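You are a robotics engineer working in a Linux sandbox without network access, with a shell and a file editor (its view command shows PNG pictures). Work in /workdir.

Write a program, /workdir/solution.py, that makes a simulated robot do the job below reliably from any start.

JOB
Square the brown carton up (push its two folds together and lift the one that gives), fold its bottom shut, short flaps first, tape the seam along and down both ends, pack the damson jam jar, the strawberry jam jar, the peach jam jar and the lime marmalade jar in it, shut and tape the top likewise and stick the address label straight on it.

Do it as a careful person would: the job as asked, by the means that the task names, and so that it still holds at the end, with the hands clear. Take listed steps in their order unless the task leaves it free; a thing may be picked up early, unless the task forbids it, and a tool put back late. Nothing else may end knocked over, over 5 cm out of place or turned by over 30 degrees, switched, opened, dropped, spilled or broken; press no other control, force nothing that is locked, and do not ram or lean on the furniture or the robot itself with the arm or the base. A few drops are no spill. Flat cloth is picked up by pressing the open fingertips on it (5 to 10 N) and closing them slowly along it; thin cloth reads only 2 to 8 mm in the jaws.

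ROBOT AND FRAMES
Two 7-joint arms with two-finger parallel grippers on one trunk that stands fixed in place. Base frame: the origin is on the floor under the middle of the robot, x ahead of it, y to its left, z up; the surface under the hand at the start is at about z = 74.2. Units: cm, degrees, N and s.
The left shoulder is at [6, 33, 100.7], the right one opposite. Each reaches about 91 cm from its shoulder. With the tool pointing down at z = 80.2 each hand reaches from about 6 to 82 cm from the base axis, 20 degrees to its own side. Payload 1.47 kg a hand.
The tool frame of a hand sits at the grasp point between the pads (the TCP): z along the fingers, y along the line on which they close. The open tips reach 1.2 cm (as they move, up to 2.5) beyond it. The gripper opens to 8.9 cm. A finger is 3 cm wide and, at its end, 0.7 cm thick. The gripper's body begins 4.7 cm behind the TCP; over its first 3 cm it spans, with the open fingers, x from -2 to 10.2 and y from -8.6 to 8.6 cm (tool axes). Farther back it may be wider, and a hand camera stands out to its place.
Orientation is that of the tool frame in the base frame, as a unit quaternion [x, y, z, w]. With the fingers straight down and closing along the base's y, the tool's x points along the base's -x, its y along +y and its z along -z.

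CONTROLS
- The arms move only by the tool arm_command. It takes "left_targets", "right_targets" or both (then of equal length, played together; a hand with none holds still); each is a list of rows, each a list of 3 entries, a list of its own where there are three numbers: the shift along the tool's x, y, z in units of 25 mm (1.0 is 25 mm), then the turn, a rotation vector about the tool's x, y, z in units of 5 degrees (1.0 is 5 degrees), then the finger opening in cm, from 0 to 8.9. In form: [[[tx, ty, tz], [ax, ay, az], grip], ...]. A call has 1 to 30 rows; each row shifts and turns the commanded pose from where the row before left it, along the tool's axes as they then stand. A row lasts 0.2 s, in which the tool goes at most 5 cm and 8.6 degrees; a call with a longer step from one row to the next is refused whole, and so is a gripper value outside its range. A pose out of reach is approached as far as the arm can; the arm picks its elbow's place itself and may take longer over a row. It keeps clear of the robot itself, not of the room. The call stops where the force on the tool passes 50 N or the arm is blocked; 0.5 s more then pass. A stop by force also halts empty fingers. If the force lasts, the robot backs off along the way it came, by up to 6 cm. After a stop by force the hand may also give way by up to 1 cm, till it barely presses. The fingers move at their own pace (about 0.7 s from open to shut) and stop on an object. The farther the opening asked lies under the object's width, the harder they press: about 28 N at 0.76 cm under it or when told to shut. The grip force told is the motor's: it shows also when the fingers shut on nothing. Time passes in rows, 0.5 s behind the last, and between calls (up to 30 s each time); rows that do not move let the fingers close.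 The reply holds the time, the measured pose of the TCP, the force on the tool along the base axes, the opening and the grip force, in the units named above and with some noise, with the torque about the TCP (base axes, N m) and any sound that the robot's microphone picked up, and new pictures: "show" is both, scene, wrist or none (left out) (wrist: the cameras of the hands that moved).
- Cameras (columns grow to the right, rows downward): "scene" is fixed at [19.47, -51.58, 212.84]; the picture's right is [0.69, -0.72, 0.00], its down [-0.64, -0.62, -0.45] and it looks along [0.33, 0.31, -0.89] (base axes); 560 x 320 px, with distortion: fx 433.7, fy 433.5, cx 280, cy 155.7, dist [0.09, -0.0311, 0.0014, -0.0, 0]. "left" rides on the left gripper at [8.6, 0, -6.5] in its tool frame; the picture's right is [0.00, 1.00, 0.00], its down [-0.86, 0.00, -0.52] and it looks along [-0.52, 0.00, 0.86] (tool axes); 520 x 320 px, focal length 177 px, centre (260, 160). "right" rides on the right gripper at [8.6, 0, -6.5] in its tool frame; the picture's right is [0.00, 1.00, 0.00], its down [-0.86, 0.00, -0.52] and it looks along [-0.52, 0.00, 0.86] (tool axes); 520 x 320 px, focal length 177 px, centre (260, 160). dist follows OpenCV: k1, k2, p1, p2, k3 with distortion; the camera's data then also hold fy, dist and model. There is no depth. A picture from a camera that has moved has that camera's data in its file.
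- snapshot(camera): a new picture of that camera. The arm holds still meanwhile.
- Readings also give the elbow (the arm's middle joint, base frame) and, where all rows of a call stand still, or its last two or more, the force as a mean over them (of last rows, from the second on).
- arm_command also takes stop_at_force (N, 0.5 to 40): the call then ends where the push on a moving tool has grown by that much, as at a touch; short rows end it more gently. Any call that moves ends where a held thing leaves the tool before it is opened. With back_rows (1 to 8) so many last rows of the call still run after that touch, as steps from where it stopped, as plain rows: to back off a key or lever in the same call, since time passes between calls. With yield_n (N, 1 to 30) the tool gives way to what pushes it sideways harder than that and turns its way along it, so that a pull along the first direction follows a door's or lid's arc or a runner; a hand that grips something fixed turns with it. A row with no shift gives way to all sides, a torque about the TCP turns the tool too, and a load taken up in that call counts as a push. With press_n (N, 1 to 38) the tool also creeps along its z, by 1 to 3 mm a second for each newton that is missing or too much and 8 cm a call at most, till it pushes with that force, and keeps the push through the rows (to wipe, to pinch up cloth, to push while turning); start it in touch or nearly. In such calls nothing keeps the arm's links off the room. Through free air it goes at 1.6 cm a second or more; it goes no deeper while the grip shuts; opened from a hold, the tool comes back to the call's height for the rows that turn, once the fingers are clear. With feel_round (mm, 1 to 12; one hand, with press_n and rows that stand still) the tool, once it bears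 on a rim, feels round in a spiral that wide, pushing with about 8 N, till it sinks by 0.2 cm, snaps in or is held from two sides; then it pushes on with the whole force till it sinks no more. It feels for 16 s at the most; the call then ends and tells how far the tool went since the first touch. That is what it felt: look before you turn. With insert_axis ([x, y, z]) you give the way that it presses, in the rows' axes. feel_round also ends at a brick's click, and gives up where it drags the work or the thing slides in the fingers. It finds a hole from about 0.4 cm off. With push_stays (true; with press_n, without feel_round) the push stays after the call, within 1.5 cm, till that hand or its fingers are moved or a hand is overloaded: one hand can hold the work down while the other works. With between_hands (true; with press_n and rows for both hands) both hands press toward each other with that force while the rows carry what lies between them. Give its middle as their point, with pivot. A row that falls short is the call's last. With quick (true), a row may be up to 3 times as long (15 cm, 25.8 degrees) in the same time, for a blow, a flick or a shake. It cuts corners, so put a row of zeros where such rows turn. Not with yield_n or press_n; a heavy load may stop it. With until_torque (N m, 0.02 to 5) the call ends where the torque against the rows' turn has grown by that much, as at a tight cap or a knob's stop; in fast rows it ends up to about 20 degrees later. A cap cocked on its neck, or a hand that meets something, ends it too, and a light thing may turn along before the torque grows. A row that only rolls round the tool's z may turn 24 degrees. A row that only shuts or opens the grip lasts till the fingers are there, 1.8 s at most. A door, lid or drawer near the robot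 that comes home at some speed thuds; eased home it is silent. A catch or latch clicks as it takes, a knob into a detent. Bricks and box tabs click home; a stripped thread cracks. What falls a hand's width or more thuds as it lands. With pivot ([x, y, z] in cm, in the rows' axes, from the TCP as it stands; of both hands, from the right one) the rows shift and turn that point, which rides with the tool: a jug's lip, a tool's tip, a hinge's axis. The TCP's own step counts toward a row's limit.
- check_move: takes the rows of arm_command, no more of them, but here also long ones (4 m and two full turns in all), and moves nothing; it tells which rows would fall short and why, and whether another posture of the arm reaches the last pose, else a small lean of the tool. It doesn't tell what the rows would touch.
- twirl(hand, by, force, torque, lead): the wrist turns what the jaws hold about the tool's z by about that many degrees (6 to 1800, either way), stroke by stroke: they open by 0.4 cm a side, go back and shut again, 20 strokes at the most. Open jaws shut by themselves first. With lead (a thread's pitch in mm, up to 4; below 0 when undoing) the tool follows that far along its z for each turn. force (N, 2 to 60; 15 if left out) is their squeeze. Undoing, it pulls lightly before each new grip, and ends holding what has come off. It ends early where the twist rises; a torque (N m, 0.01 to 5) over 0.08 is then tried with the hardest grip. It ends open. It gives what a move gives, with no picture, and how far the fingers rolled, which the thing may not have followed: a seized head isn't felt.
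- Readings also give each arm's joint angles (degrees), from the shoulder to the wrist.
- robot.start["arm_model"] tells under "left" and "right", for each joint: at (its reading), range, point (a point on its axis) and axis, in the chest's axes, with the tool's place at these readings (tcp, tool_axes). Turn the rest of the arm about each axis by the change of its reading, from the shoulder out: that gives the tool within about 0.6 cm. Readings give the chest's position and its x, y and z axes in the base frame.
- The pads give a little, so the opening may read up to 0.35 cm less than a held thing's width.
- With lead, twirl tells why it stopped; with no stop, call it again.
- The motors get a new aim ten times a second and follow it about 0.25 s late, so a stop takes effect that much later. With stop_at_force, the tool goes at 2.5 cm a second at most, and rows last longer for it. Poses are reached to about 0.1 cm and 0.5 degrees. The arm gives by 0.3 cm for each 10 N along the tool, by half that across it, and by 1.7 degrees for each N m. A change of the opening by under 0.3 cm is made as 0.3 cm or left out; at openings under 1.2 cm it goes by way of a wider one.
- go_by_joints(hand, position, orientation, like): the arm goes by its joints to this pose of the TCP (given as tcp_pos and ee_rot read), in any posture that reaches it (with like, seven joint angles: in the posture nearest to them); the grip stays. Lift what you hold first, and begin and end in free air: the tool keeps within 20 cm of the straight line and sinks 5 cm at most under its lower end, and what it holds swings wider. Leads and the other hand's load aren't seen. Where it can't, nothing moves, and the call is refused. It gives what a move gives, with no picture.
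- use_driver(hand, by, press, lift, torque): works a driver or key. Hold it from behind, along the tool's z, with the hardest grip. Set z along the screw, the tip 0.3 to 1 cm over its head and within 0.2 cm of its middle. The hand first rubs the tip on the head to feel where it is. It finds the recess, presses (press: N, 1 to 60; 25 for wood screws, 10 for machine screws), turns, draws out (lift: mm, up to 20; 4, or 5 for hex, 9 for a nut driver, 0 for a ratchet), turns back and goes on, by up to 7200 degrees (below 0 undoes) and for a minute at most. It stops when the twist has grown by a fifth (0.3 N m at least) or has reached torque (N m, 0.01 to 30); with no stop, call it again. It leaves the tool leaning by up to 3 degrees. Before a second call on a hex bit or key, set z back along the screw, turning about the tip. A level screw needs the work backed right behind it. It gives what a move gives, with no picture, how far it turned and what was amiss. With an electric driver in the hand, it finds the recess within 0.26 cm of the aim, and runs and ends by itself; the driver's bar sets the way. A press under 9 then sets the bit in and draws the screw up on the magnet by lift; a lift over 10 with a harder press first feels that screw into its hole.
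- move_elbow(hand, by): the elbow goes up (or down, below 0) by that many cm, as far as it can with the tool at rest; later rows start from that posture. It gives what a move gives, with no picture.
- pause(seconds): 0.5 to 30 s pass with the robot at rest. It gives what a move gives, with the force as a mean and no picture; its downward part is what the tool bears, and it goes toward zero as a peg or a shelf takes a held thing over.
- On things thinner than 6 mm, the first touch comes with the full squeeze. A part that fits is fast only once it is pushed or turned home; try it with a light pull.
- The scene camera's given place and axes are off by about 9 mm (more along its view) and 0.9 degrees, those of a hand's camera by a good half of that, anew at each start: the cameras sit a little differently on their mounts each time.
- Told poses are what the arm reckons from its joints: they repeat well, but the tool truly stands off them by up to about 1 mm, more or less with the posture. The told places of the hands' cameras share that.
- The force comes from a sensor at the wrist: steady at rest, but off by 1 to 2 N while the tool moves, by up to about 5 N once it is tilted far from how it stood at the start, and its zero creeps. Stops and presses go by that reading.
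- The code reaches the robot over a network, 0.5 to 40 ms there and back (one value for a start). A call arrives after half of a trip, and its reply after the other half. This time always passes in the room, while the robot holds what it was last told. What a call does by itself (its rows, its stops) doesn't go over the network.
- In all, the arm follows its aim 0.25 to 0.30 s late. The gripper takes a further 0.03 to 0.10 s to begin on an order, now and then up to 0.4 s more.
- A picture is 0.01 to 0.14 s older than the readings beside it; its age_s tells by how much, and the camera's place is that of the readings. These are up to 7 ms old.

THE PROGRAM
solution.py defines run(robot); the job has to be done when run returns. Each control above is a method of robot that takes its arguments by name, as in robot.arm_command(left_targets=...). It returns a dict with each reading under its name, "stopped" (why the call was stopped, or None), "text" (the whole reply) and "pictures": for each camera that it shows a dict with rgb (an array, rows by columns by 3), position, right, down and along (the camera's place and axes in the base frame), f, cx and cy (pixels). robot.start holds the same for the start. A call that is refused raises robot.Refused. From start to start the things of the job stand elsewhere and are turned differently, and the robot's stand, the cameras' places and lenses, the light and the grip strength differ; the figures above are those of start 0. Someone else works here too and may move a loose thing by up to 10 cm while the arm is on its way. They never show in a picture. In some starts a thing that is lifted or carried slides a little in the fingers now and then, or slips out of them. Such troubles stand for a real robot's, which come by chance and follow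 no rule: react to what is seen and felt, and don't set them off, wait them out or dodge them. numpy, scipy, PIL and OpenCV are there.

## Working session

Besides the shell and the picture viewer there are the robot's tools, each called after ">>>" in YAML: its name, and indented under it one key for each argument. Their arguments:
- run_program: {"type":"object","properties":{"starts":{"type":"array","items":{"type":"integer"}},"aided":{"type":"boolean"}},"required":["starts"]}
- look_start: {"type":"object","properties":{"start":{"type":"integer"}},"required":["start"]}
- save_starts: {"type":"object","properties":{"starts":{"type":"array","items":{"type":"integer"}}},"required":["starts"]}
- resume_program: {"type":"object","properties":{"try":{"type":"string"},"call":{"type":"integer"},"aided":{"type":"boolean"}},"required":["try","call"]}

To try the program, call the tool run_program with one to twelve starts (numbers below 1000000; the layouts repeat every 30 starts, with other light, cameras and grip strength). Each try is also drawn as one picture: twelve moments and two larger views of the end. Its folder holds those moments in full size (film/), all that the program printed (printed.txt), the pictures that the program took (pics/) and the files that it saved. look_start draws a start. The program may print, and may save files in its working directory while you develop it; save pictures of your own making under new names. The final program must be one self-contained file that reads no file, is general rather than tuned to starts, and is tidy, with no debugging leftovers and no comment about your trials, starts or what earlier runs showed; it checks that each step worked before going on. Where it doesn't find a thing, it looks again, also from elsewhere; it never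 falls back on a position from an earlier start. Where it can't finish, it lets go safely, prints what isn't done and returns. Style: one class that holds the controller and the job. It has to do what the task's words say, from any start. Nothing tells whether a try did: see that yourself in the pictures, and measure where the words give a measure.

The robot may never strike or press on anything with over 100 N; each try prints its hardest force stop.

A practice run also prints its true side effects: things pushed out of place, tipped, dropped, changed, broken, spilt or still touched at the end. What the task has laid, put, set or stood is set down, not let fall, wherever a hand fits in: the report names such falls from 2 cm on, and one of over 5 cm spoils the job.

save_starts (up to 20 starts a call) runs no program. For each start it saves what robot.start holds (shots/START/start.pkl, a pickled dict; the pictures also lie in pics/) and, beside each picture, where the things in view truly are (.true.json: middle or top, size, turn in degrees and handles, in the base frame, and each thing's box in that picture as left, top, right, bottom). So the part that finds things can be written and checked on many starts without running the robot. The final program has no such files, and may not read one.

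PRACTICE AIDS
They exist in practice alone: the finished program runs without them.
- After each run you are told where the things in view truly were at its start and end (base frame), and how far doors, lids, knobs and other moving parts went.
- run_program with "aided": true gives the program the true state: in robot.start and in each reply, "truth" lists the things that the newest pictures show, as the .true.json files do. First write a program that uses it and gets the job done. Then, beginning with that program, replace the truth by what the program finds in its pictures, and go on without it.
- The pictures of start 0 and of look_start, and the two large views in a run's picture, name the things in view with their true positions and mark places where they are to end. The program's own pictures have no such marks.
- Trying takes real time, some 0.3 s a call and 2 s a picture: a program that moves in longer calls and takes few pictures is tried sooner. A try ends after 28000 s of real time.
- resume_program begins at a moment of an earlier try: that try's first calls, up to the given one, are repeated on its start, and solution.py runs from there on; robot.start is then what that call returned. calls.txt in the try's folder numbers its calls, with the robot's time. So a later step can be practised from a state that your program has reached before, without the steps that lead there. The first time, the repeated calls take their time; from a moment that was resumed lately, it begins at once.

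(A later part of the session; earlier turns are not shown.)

>>> run_program:
  starts: [211,213,224,239,230,238,225,219]
  aided: true

```text
start 211: the program ran to its end; ended at 720 s after 396 calls; force stops 0; side effects: jp lime is still touched; picture: runs/085_start211/film.png
truly, at the start (base frame, cm): damson jam jar middle [42.0, 15.0, 77.1], turned 100.0 degrees; brown carton inside top [51.0, -16.0, 81.5], turned -90.0 degrees; strawberry jam jar middle [50.8, 21.0, 77.1], turned 45.0 degrees; peach jam jar middle [43.5, 6.2, 77.1], turned -52.0 degrees; lime marmalade jar middle [57.2, 4.9, 77.1], turned -112.0 degrees; address label middle [66.0, 8.0, 81.5], turned -90.0 degrees; brown carton left bottom flap middle [47.3, -13.0, 75.0], turned to 0.0 degrees (shut 90.0, open 0.0); brown carton front bottom flap middle [46.9, -16.0, 74.4], turned to 0.0 degrees (shut 90.0, open 0.0); brown carton left wall middle [55.0, -13.0, 75.0], turned to 2.0 degrees (shut 90.0, open 0.0); brown carton back bottom flap middle [46.9, -30.0, 75.3], turned to 0.0 degrees (shut 90.0, open 0.0); brown carton back wall middle [55.0, -30.0, 75.3], turned to 178.0 degrees (shut 90.0, open 0.0); brown carton left top flap middle [62.7, -13.0, 75.0], turned to 0.0 degrees (shut 90.0, open 0.0); brown carton front top flap middle [63.1, -16.0, 74.4], turned to 0.0 degrees (shut 90.0, open 0.0); brown carton back top flap middle [63.1, -30.0, 75.3], turned to 0.0 degrees (shut 90.0, open 0.0); label feeder middle [68.6, 8.0, 77.7], turned -90.0 degrees
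truly, at the end (base frame, cm): brown carton middle [65.1, -14.6, 78.9], turned -41.0 degrees; damson jam jar middle [59.0, -15.0, 78.0], turned 67.0 degrees; brown carton inside top [60.4, -20.0, 75.0], turned -41.0 degrees; strawberry jam jar middle [66.0, -21.1, 78.0], turned 41.0 degrees; peach jam jar middle [55.1, -19.2, 78.0], turned -49.0 degrees; lime marmalade jar middle [56.7, 4.9, 98.0], turned -110.0 degrees; address label middle [66.0, 8.0, 81.5], turned -90.0 degrees; brown carton left top flap middle [52.7, -13.4, 86.7], turned to -1.4 degrees (shut 90.0, open 0.0); brown carton front top flap middle [66.1, -13.4, 86.7], turned to -27.2 degrees (shut 90.0, open 0.0); label feeder middle [68.6, 8.0, 77.7], turned -90.0 degrees; brown carton left wall middle [52.8, -13.5, 78.9], turned to 88.6 degrees (shut 90.0, open 0.0); brown carton left bottom flap middle [55.5, -15.8, 74.7], turned to 89.7 degrees (shut 90.0, open 0.0); biscuit press leaflet middle [85.6, 1.0, 87.3], turned 90.0 degrees; brown carton back top flap middle [54.6, -27.2, 86.5], turned to -33.5 degrees (shut 90.0, open 0.0); brown carton front bottom flap middle [62.7, -17.3, 74.4], turned to 90.0 degrees (shut 90.0, open 0.0); brown carton right top flap middle [68.3, -26.9, 86.7], turned to -1.5 degrees (shut 90.0, open 0.0)
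truly, parts that move: brown carton left bottom flap turns from 90 (shut) to 0 (open) degrees: 0 at the start, 0 to 102.5 on the way, 89.7 at the end; brown carton front bottom flap turns from 90 (shut) to 0 (open) degrees: 0 at the start, -0.1 to 90.3 on the way, 90 at the end; brown carton left wall turns from 90 (shut) to 0 (open) degrees: 2 at the start, 2 to 135 on the way, 88.6 at the end; brown carton back bottom flap turns from 90 (shut) to 0 (open) degrees: 0 at the start, 0 to 90.3 on the way, 90 at the end; brown carton back wall turns from 90 (shut) to 0 (open) degrees: 178 at the start, 45 to 178 on the way, 91.4 at the end; brown carton left top flap turns from 90 (shut) to 0 (open) degrees: 0 at the start, -2.5 to 0 on the way, -1.4 at the end; brown carton front top flap turns from 90 (shut) to 0 (open) degrees: 0 at the start, -62.5 to 1.3 on the way, -27.2 at the end; brown carton back top flap turns from 90 (shut) to 0 (open) degrees: 0 at the start, -60.7 to 1.5 on the way, -33.5 at the end
Stopped because a jar did not get down to its place. Not done: packing the lime marmalade jar, shutting and taping its top, sticking the label on.
The hands may not be clear, because a jar did not get down to its place.

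start 213: the program ran to its end; ended at 1091 s after 575 calls; force stops 0; side effects: none; picture: runs/085_start213/film.png
truly, at the start (base frame, cm): brown carton middle [65.1, -14.5, 74.4], turned -72.0 degrees; damson jam jar middle [44.9, 10.2, 77.1], turned -85.0 degrees; brown carton inside top [61.3, -15.7, 81.5], turned -72.0 degrees; strawberry jam jar middle [56.1, 5.8, 77.1], turned 152.0 degrees; peach jam jar middle [57.3, 18.6, 77.1], turned 33.0 degrees; lime marmalade jar middle [47.4, 21.1, 77.1], turned 178.0 degrees; address label middle [68.4, 7.0, 81.5], turned -92.0 degrees; brown carton left bottom flap middle [56.8, -14.0, 75.0], turned to 0.0 degrees (shut 90.0, open 0.0); brown carton front bottom flap middle [57.4, -17.0, 74.4], turned to 0.0 degrees (shut 90.0, open 0.0); label feeder middle [71.0, 7.0, 77.7], turned -92.0 degrees; brown carton left wall middle [64.2, -11.7, 75.0], turned to 2.0 degrees (shut 90.0, open 0.0)
truly, at the end (base frame, cm): brown carton middle [65.4, -14.0, 78.9], turned -40.0 degrees; address label middle [60.5, -19.5, 83.7], turned -130.0 degrees; brown carton back top flap middle [58.6, -22.4, 83.5], turned to 90.0 degrees (shut 90.0, open 0.0); brown carton back wall middle [56.3, -25.2, 78.9], turned to 91.1 degrees (shut 90.0, open 0.0); brown carton left top flap middle [55.8, -15.3, 83.1], turned to 89.7 degrees (shut 90.0, open 0.0); brown carton right top flap middle [65.9, -23.9, 83.1], turned to 89.7 degrees (shut 90.0, open 0.0); brown carton front top flap middle [63.1, -16.7, 83.5], turned to 90.0 degrees (shut 90.0, open 0.0); brown carton left wall middle [53.1, -13.0, 78.9], turned to 88.9 degrees (shut 90.0, open 0.0)
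truly, parts that move: brown carton left bottom flap turns from 90 (shut) to 0 (open) degrees: 0 at the start, 0 to 103.3 on the way, 89.7 at the end; brown carton front bottom flap turns from 90 (shut) to 0 (open) degrees: 0 at the start, 0 to 90.3 on the way, 90 at the end; brown carton left wall turns from 90 (shut) to 0 (open) degrees: 2 at the start, 2 to 134.8 on the way, 88.9 at the end; brown carton back bottom flap turns from 90 (shut) to 0 (open) degrees: 0 at the start, -0.4 to 90.3 on the way, 90 at the end; brown carton back wall turns from 90 (shut) to 0 (open) degrees: 178 at the start, 45.2 to 178 on the way, 91.1 at the end; brown carton left top flap turns from 90 (shut) to 0 (open) degrees: 0 at the start, -4 to 90 on the way, 89.7 at the end; brown carton front top flap turns from 90 (shut) to 0 (open) degrees: 0 at the start, -62.6 to 90.3 on the way, 90 at the end; brown carton back top flap turns from 90 (shut) to 0 (open) degrees: 0 at the start, -60.3 to 90.3 on the way, 90 at the end

start 224: the program ran to its end; ended at 1094 s after 576 calls; force stops 0; side effects: none; picture: runs/085_start224/film.png
truly, at the start (base frame, cm): brown carton middle [50.9, -15.9, 74.4], turned -62.0 degrees; damson jam jar middle [49.4, 19.8, 77.1], turned 87.0 degrees; brown carton inside top [47.4, -17.7, 81.5], turned -62.0 degrees; strawberry jam jar middle [58.0, 26.3, 77.1], turned 88.0 degrees; peach jam jar middle [46.0, 11.2, 77.1], turned -12.0 degrees; lime marmalade jar middle [54.8, 11.4, 77.1], turned -114.0 degrees; address label middle [66.0, 13.0, 81.5], turned -90.0 degrees; brown carton left bottom flap middle [42.6, -16.9, 75.0], turned to 0.0 degrees (shut 90.0, open 0.0); brown carton front bottom flap middle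 [43.7, -19.7, 74.4], turned to 0.0 degrees (shut 90.0, open 0.0); brown carton left wall middle [49.5, -13.2, 75.0], turned to 2.0 degrees (shut 90.0, open 0.0); brown carton left top flap middle [56.3, -9.6, 75.0], turned to 0.0 degrees (shut 90.0, open 0.0); brown carton back bottom flap middle [50.3, -32.1, 75.3], turned to 0.0 degrees (shut 90.0, open 0.0); brown carton front top flap middle [58.1, -12.1, 74.4], turned to 0.0 degrees (shut 90.0, open 0.0); label feeder middle [68.6, 13.0, 77.7], turned -90.0 degrees; brown carton back wall middle [57.5, -28.2, 75.3], turned to 178.0 degrees (shut 90.0, open 0.0); brown carton back top flap middle [64.7, -24.4, 75.3], turned to 0.0 degrees (shut 90.0, open 0.0)
truly, at the end (base frame, cm): brown carton middle [64.0, -10.1, 78.9], turned -35.0 degrees; address label middle [59.9, -16.2, 83.7], turned -125.0 degrees; brown carton back top flap middle [58.0, -19.1, 83.5], turned to 90.0 degrees (shut 90.0, open 0.0); brown carton back wall middle [56.0, -22.0, 78.9], turned to 91.3 degrees (shut 90.0, open 0.0); brown carton left top flap middle [54.6, -12.2, 83.1], turned to 89.7 degrees (shut 90.0, open 0.0); brown carton front top flap middle [62.0, -13.0, 83.5], turned to 90.0 degrees (shut 90.0, open 0.0); red tape gun middle [57.9, -50.8, 76.9], turned 0.0 degrees; brown carton left wall middle [51.7, -10.2, 78.9], turned to 88.7 degrees (shut 90.0, open 0.0)
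truly, parts that move: brown carton left bottom flap turns from 90 (shut) to 0 (open) degrees: 0 at the start, 0 to 99.9 on the way, 89.7 at the end; brown carton front bottom flap turns from 90 (shut) to 0 (open) degrees: 0 at the start, -0.3 to 90.3 on the way, 90 at the end; brown carton left wall turns from 90 (shut) to 0 (open) degrees: 2 at the start, 2 to 135 on the way, 88.7 at the end; brown carton left top flap turns from 90 (shut) to 0 (open) degrees: 0 at the start, -1.1 to 90 on the way, 89.7 at the end; brown carton back bottom flap turns from 90 (shut) to 0 (open) degrees: 0 at the start, -1.2 to 90.3 on the way, 90 at the end; brown carton front top flap turns from 90 (shut) to 0 (open) degrees: 0 at the start, -63 to 90.3 on the way, 90 at the end; brown carton back wall turns from 90 (shut) to 0 (open) degrees: 178 at the start, 45 to 178 on the way, 91.3 at the end; brown carton back top flap turns from 90 (shut) to 0 (open) degrees: 0 at the start, -59.8 to 90.3 on the way, 90 at the end

start 239: the program ran to its end; ended at 1107 s after 599 calls; force stops 0; side effects: none; picture: runs/085_start239/film.png
truly, at the start (base frame, cm): damson jam jar middle [49.4, 6.7, 77.1], turned 110.0 degrees; brown carton inside top [51.8, -27.2, 81.5], turned -71.0 degrees; strawberry jam jar middle [42.0, 2.2, 77.1], turned 86.0 degrees; peach jam jar middle [63.7, 17.0, 77.1], turned -143.0 degrees; lime marmalade jar middle [50.9, -1.8, 77.1], turned -91.0 degrees; address label middle [64.7, 4.3, 81.5], turned -82.0 degrees; brown carton left bottom flap middle [47.2, -25.5, 75.0], turned to 0.0 degrees (shut 90.0, open 0.0); brown carton front bottom flap middle [47.8, -28.5, 74.4], turned to 0.0 degrees (shut 90.0, open 0.0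); brown carton left wall middle [54.5, -23.0, 75.0], turned to 2.0 degrees (shut 90.0, open 0.0); brown carton left top flap middle [61.9, -20.5, 75.0], turned to 0.0 degrees (shut 90.0, open 0.0); brown carton back bottom flap middle [52.3, -41.8, 75.3], turned to 0.0 degrees (shut 90.0, open 0.0); brown carton front top flap middle [63.2, -23.3, 74.4], turned to 0.0 degrees (shut 90.0, open 0.0); brown carton back wall middle [60.0, -39.1, 75.3], turned to 178.0 degrees (shut 90.0, open 0.0); brown carton back top flap middle [67.7, -36.5, 75.3], turned to 0.0 degrees (shut 90.0, open 0.0)
truly, at the end (base frame, cm): brown carton middle [63.5, -14.1, 78.9], turned -37.0 degrees; address label middle [59.0, -19.7, 83.7], turned -127.0 degrees; brown carton back top flap middle [57.1, -22.8, 83.5], turned to 90.0 degrees (shut 90.0, open 0.0); brown carton back wall middle [54.9, -25.6, 78.9], turned to 90.8 degrees (shut 90.0, open 0.0); brown carton left top flap middle [54.0, -15.8, 83.1], turned to 89.7 degrees (shut 90.0, open 0.0); brown carton front top flap middle [61.3, -16.9, 83.5], turned to 90.0 degrees (shut 90.0, open 0.0); brown carton left wall middle [51.1, -13.7, 78.9], turned to 89.2 degrees (shut 90.0, open 0.0)
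truly, parts that move: brown carton left bottom flap turns from 90 (shut) to 0 (open) degrees: 0 at the start, 0 to 102.2 on the way, 89.7 at the end; brown carton front bottom flap turns from 90 (shut) to 0 (open) degrees: 0 at the start, 0 to 90.3 on the way, 90 at the end; brown carton left wall turns from 90 (shut) to 0 (open) degrees: 2 at the start, 2 to 135 on the way, 89.2 at the end; brown carton left top flap turns from 90 (shut) to 0 (open) degrees: 0 at the start, -3.8 to 90 on the way, 89.7 at the end; brown carton back bottom flap turns from 90 (shut) to 0 (open) degrees: 0 at the start, -0.3 to 90.3 on the way, 90 at the end; brown carton front top flap turns from 90 (shut) to 0 (open) degrees: 0 at the start, -63 to 90.3 on the way, 90 at the end; brown carton back wall turns from 90 (shut) to 0 (open) degrees: 178 at the start, 45 to 178 on the way, 90.8 at the end; brown carton back top flap turns from 90 (shut) to 0 (open) degrees: 0 at the start, -61.4 to 90.3 on the way, 90 at the end

start 230: the program ran to its end; ended at 1112 s after 594 calls; force stops 0; side effects: none; picture: runs/085_start230/film.png
truly, at the start (base frame, cm): brown carton middle [67.3, -26.8, 74.4], turned -88.0 degrees; damson jam jar middle [59.3, 4.7, 77.1], turned 158.0 degrees; brown carton inside top [63.3, -27.0, 81.5], turned -88.0 degrees; strawberry jam jar middle [58.8, -4.7, 77.1], turned -127.0 degrees; peach jam jar middle [66.9, 11.2, 77.1], turned -7.0 degrees; lime marmalade jar middle [69.8, -2.0, 77.1], turned 8.0 degrees; address label middle [80.7, -0.5, 81.5], turned -89.0 degrees; brown carton front bottom flap middle [59.1, -27.1, 74.4], turned to 0.0 degrees (shut 90.0, open 0.0); brown carton left bottom flap middle [59.4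, -24.1, 75.0], turned to 0.0 degrees (shut 90.0, open 0.0); brown carton back bottom flap middle [59.6, -41.1, 75.3], turned to 0.0 degrees (shut 90.0, open 0.0); brown carton left wall middle [67.2, -23.8, 75.0], turned to 2.0 degrees (shut 90.0, open 0.0); brown carton back wall middle [67.8, -40.8, 75.3], turned to 178.0 degrees (shut 90.0, open 0.0); brown carton left top flap middle [74.9, -23.5, 75.0], turned to 0.0 degrees (shut 90.0, open 0.0); brown carton front top flap middle [75.4, -26.5, 74.4], turned to 0.0 degrees (shut 90.0, open 0.0); brown carton back top flap middle [75.9, -40.5, 75.3], turned to 0.0 degrees (shut 90.0, open 0.0); label feeder middle [83.3, -0.5, 77.7], turned -89.0 degrees
truly, at the end (base frame, cm): brown carton middle [68.3, -21.3, 78.9], turned -49.0 degrees; address label middle [62.8, -26.2, 83.7], turned -138.0 degrees; brown carton back top flap middle [60.2, -28.5, 83.5], turned to 90.0 degrees (shut 90.0, open 0.0); brown carton left top flap middle [58.6, -21.1, 83.1], turned to 89.7 degrees (shut 90.0, open 0.0); brown carton back wall middle [57.5, -30.8, 78.9], turned to 90.4 degrees (shut 90.0, open 0.0); brown carton front top flap middle [65.6, -23.6, 83.5], turned to 90.0 degrees (shut 90.0, open 0.0); brown carton left wall middle [56.2, -18.4, 78.9], turned to 89.6 degrees (shut 90.0, open 0.0)
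truly, parts that move: brown carton front bottom flap turns from 90 (shut) to 0 (open) degrees: 0 at the start, 0 to 90.3 on the way, 90 at the end; brown carton left bottom flap turns from 90 (shut) to 0 (open) degrees: 0 at the start, 0 to 101.5 on the way, 89.7 at the end; brown carton back bottom flap turns from 90 (shut) to 0 (open) degrees: 0 at the start, -0.3 to 90.3 on the way, 90 at the end; brown carton left wall turns from 90 (shut) to 0 (open) degrees: 2 at the start, 2 to 135 on the way, 89.6 at the end; brown carton back wall turns from 90 (shut) to 0 (open) degrees: 178 at the start, 45 to 178 on the way, 90.4 at the end; brown carton left top flap turns from 90 (shut) to 0 (open) degrees: 0 at the start, -3.1 to 90 on the way, 89.7 at the end; brown carton front top flap turns from 90 (shut) to 0 (open) degrees: 0 at the start, -62.8 to 90.3 on the way, 90 at the end; brown carton back top flap turns from 90 (shut) to 0 (open) degrees: 0 at the start, -60.4 to 90.3 on the way, 90 at the end

start 238: the program ran to its end; ended at 1093 s after 588 calls; force stops 0; side effects: none; picture: runs/085_start238/film.png
truly, at the start (base frame, cm): brown carton middle [66.8, -31.1, 74.4], turned -98.0 degrees; damson jam jar middle [59.6, -5.8, 77.1], turned 28.0 degrees; brown carton inside top [62.8, -30.6, 81.5], turned -98.0 degrees; strawberry jam jar middle [58.4, 11.2, 77.1], turned -7.0 degrees; peach jam jar middle [68.8, 10.1, 77.1], turned -137.0 degrees; lime marmalade jar middle [67.8, -8.7, 77.1], turned -176.0 degrees; address label middle [79.4, -0.8, 81.5], turned -87.0 degrees; brown carton left bottom flap middle [59.5, -27.1, 75.0], turned to 0.0 degrees (shut 90.0, open 0.0); brown carton front bottom flap middle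 [58.7, -30.0, 74.4], turned to 0.0 degrees (shut 90.0, open 0.0); brown carton back bottom flap middle [56.8, -43.9, 75.3], turned to 0.0 degrees (shut 90.0, open 0.0); brown carton left wall middle [67.2, -28.1, 75.0], turned to 2.0 degrees (shut 90.0, open 0.0); brown carton right bottom flap middle [56.7, -46.9, 74.6], turned to -0.0 degrees (shut 90.0, open 0.0); brown carton back wall middle [64.8, -45.0, 75.3], turned to 178.0 degrees (shut 90.0, open 0.0)
truly, at the end (base frame, cm): brown carton middle [68.8, -20.6, 78.9], turned -47.0 degrees; address label middle [63.4, -25.6, 83.7], turned -137.0 degrees; brown carton back top flap middle [60.9, -28.0, 83.5], turned to 90.0 degrees (shut 90.0, open 0.0); brown carton left top flap middle [59.0, -20.7, 83.1], turned to 89.7 degrees (shut 90.0, open 0.0); brown carton back wall middle [58.3, -30.4, 78.9], turned to 90.3 degrees (shut 90.0, open 0.0); brown carton right top flap middle [68.0, -30.3, 83.1], turned to 89.7 degrees (shut 90.0, open 0.0); brown carton front top flap middle [66.1, -23.0, 83.5], turned to 90.0 degrees (shut 90.0, open 0.0); brown carton left wall middle [56.6, -18.1, 78.9], turned to 89.7 degrees (shut 90.0, open 0.0); brown carton right wall middle [70.5, -33.0, 78.9], turned to 89.7 degrees (shut 90.0, open 0.0)
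truly, parts that move: brown carton left bottom flap turns from 90 (shut) to 0 (open) degrees: 0 at the start, 0 to 99.8 on the way, 89.7 at the end; brown carton front bottom flap turns from 90 (shut) to 0 (open) degrees: 0 at the start, -0.4 to 90.3 on the way, 90 at the end; brown carton back bottom flap turns from 90 (shut) to 0 (open) degrees: 0 at the start, 0 to 90.3 on the way, 90 at the end; brown carton left wall turns from 90 (shut) to 0 (open) degrees: 2 at the start, 2 to 135 on the way, 89.7 at the end; brown carton right bottom flap turns from 90 (shut) to 0 (open) degrees: -0 at the start, -0 to 105.5 on the way, 89.7 at the end; brown carton back wall turns from 90 (shut) to 0 (open) degrees: 178 at the start, 45 to 178 on the way, 90.3 at the end; brown carton left top flap turns from 90 (shut) to 0 (open) degrees: 0 at the start, -2.5 to 90 on the way, 89.7 at the end; brown carton front top flap turns from 90 (shut) to 0 (open) degrees: 0 at the start, -62.7 to 90.3 on the way, 90 at the end

start 225: the program ran to its end; ended at 1067 s after 567 calls; force stops 0; side effects: none; picture: runs/085_start225/film.png
truly, at the start (base frame, cm): damson jam jar middle [63.6, 12.1, 77.1], turned 109.0 degrees; brown carton inside top [60.1, -27.4, 81.5], turned -107.0 degrees; strawberry jam jar middle [51.0, 5.3, 77.1], turned -60.0 degrees; peach jam jar middle [51.8, -3.2, 77.1], turned 100.0 degrees; lime marmalade jar middle [60.0, 0.5, 77.1], turned 9.0 degrees; address label middle [73.8, -1.8, 81.5], turned -82.0 degrees; brown carton left bottom flap middle [57.4, -23.4, 75.0], turned to 0.0 degrees (shut 90.0, open 0.0); brown carton front bottom flap middle [56.2, -26.2, 74.4], turned to 0.0 degrees (shut 90.0, open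 0.0); brown carton back bottom flap middle [52.0, -39.5, 75.3], turned to 0.0 degrees (shut 90.0, open 0.0); brown carton right bottom flap middle [51.4, -42.5, 74.6], turned to -0.0 degrees (shut 90.0, open 0.0); brown carton left wall middle [64.8, -25.7, 75.0], turned to 2.0 degrees (shut 90.0, open 0.0); label feeder middle [76.4, -1.4, 77.7], turned -82.0 degrees; brown carton back wall middle [59.7, -42.0, 75.3], turned to 178.0 degrees (shut 90.0, open 0.0)
truly, at the end (base frame, cm): brown carton middle [65.2, -19.8, 78.9], turned -45.0 degrees; address label middle [60.0, -25.1, 83.7], turned -134.0 degrees; brown carton back top flap middle [57.8, -27.7, 83.5], turned to 90.0 degrees (shut 90.0, open 0.0); brown carton left top flap middle [55.6, -20.3, 83.1], turned to 89.7 degrees (shut 90.0, open 0.0); brown carton back wall middle [55.3, -30.2, 78.9], turned to 91.6 degrees (shut 90.0, open 0.0); brown carton right top flap middle [64.9, -29.7, 83.1], turned to 89.7 degrees (shut 90.0, open 0.0); brown carton front top flap middle [62.7, -22.3, 83.5], turned to 90.0 degrees (shut 90.0, open 0.0); brown carton left wall middle [53.0, -17.8, 78.9], turned to 88.4 degrees (shut 90.0, open 0.0); brown carton right wall middle [67.5, -32.2, 78.9], turned to 88.4 degrees (shut 90.0, open 0.0)
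truly, parts that move: brown carton left bottom flap turns from 90 (shut) to 0 (open) degrees: 0 at the start, 0 to 100.9 on the way, 89.7 at the end; brown carton front bottom flap turns from 90 (shut) to 0 (open) degrees: 0 at the start, 0 to 90.3 on the way, 90 at the end; brown carton back bottom flap turns from 90 (shut) to 0 (open) degrees: 0 at the start, 0 to 90.3 on the way, 90 at the end; brown carton right bottom flap turns from 90 (shut) to 0 (open) degrees: -0 at the start, -0 to 108.5 on the way, 89.7 at the end; brown carton left wall turns from 90 (shut) to 0 (open) degrees: 2 at the start, 2 to 135 on the way, 88.4 at the end; brown carton back wall turns from 90 (shut) to 0 (open) degrees: 178 at the start, 45 to 178 on the way, 91.6 at the end; brown carton left top flap turns from 90 (shut) to 0 (open) degrees: 0 at the start, -3.2 to 90 on the way, 89.7 at the end; brown carton front top flap turns from 90 (shut) to 0 (open) degrees: 0 at the start, -62.5 to 90.3 on the way, 90 at the end

start 219: the program ran to its end; ended at 1079 s after 580 calls; force stops 0; side effects: none; picture: runs/085_start219/film.png
truly, at the start (base frame, cm): brown carton middle [65.7, -24.8, 74.4], turned -92.0 degrees; damson jam jar middle [48.5, 8.6, 77.1], turned -107.0 degrees; brown carton inside top [61.7, -24.7, 81.5], turned -92.0 degrees; strawberry jam jar middle [53.1, -3.3, 77.1], turned 172.0 degrees; peach jam jar middle [57.6, 11.0, 77.1], turned 164.0 degrees; lime marmalade jar middle [62.4, 0.1, 77.1], turned -134.0 degrees; address label middle [71.0, -2.0, 81.5], turned -90.0 degrees; brown carton left bottom flap middle [58.0, -21.6, 75.0], turned to 0.0 degrees (shut 90.0, open 0.0); brown carton front bottom flap middle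 [57.6, -24.6, 74.4], turned to 0.0 degrees (shut 90.0, open 0.0); brown carton back bottom flap middle [57.1, -38.6, 75.3], turned to 0.0 degrees (shut 90.0, open 0.0); brown carton right bottom flap middle [57.4, -41.6, 74.6], turned to -0.0 degrees (shut 90.0, open 0.0); brown carton left wall middle [65.8, -21.8, 75.0], turned to 2.0 degrees (shut 90.0, open 0.0)
truly, at the end (base frame, cm): brown carton middle [66.0, -20.4, 78.9], turned -46.0 degrees; address label middle [60.7, -25.3, 83.7], turned -137.0 degrees; brown carton back top flap middle [58.3, -27.9, 83.5], turned to 90.0 degrees (shut 90.0, open 0.0); brown carton left top flap middle [56.3, -20.5, 83.1], turned to 89.7 degrees (shut 90.0, open 0.0); brown carton back wall middle [55.7, -30.3, 78.9], turned to 90.5 degrees (shut 90.0, open 0.0); brown carton right top flap middle [65.4, -30.1, 83.1], turned to 89.7 degrees (shut 90.0, open 0.0); brown carton front top flap middle [63.4, -22.8, 83.5], turned to 90.0 degrees (shut 90.0, open 0.0); brown carton left wall middle [53.8, -18.0, 78.9], turned to 89.5 degrees (shut 90.0, open 0.0); brown carton right wall middle [67.9, -32.7, 78.9], turned to 89.5 degrees (shut 90.0, open 0.0)
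truly, parts that move: brown carton left bottom flap turns from 90 (shut) to 0 (open) degrees: 0 at the start, 0 to 101 on the way, 89.7 at the end; brown carton front bottom flap turns from 90 (shut) to 0 (open) degrees: 0 at the start, 0 to 90.3 on the way, 90 at the end; brown carton back bottom flap turns from 90 (shut) to 0 (open) degrees: 0 at the start, 0 to 90.4 on the way, 90 at the end; brown carton right bottom flap turns from 90 (shut) to 0 (open) degrees: -0 at the start, -0 to 111 on the way, 89.7 at the end; brown carton left wall turns from 90 (shut) to 0 (open) degrees: 2 at the start, 2 to 135 on the way, 89.5 at the end; brown carton back wall turns from 90 (shut) to 0 (open) degrees: 178 at the start, 45 to 178 on the way, 90.5 at the end; brown carton right wall turns from 90 (shut) to 0 (open) degrees: 2 at the start, 2 to 135 on the way, 89.5 at the end; brown carton left top flap turns from 90 (shut) to 0 (open) degrees: 0 at the start, -2.2 to 90 on the way, 89.7 at the end
```

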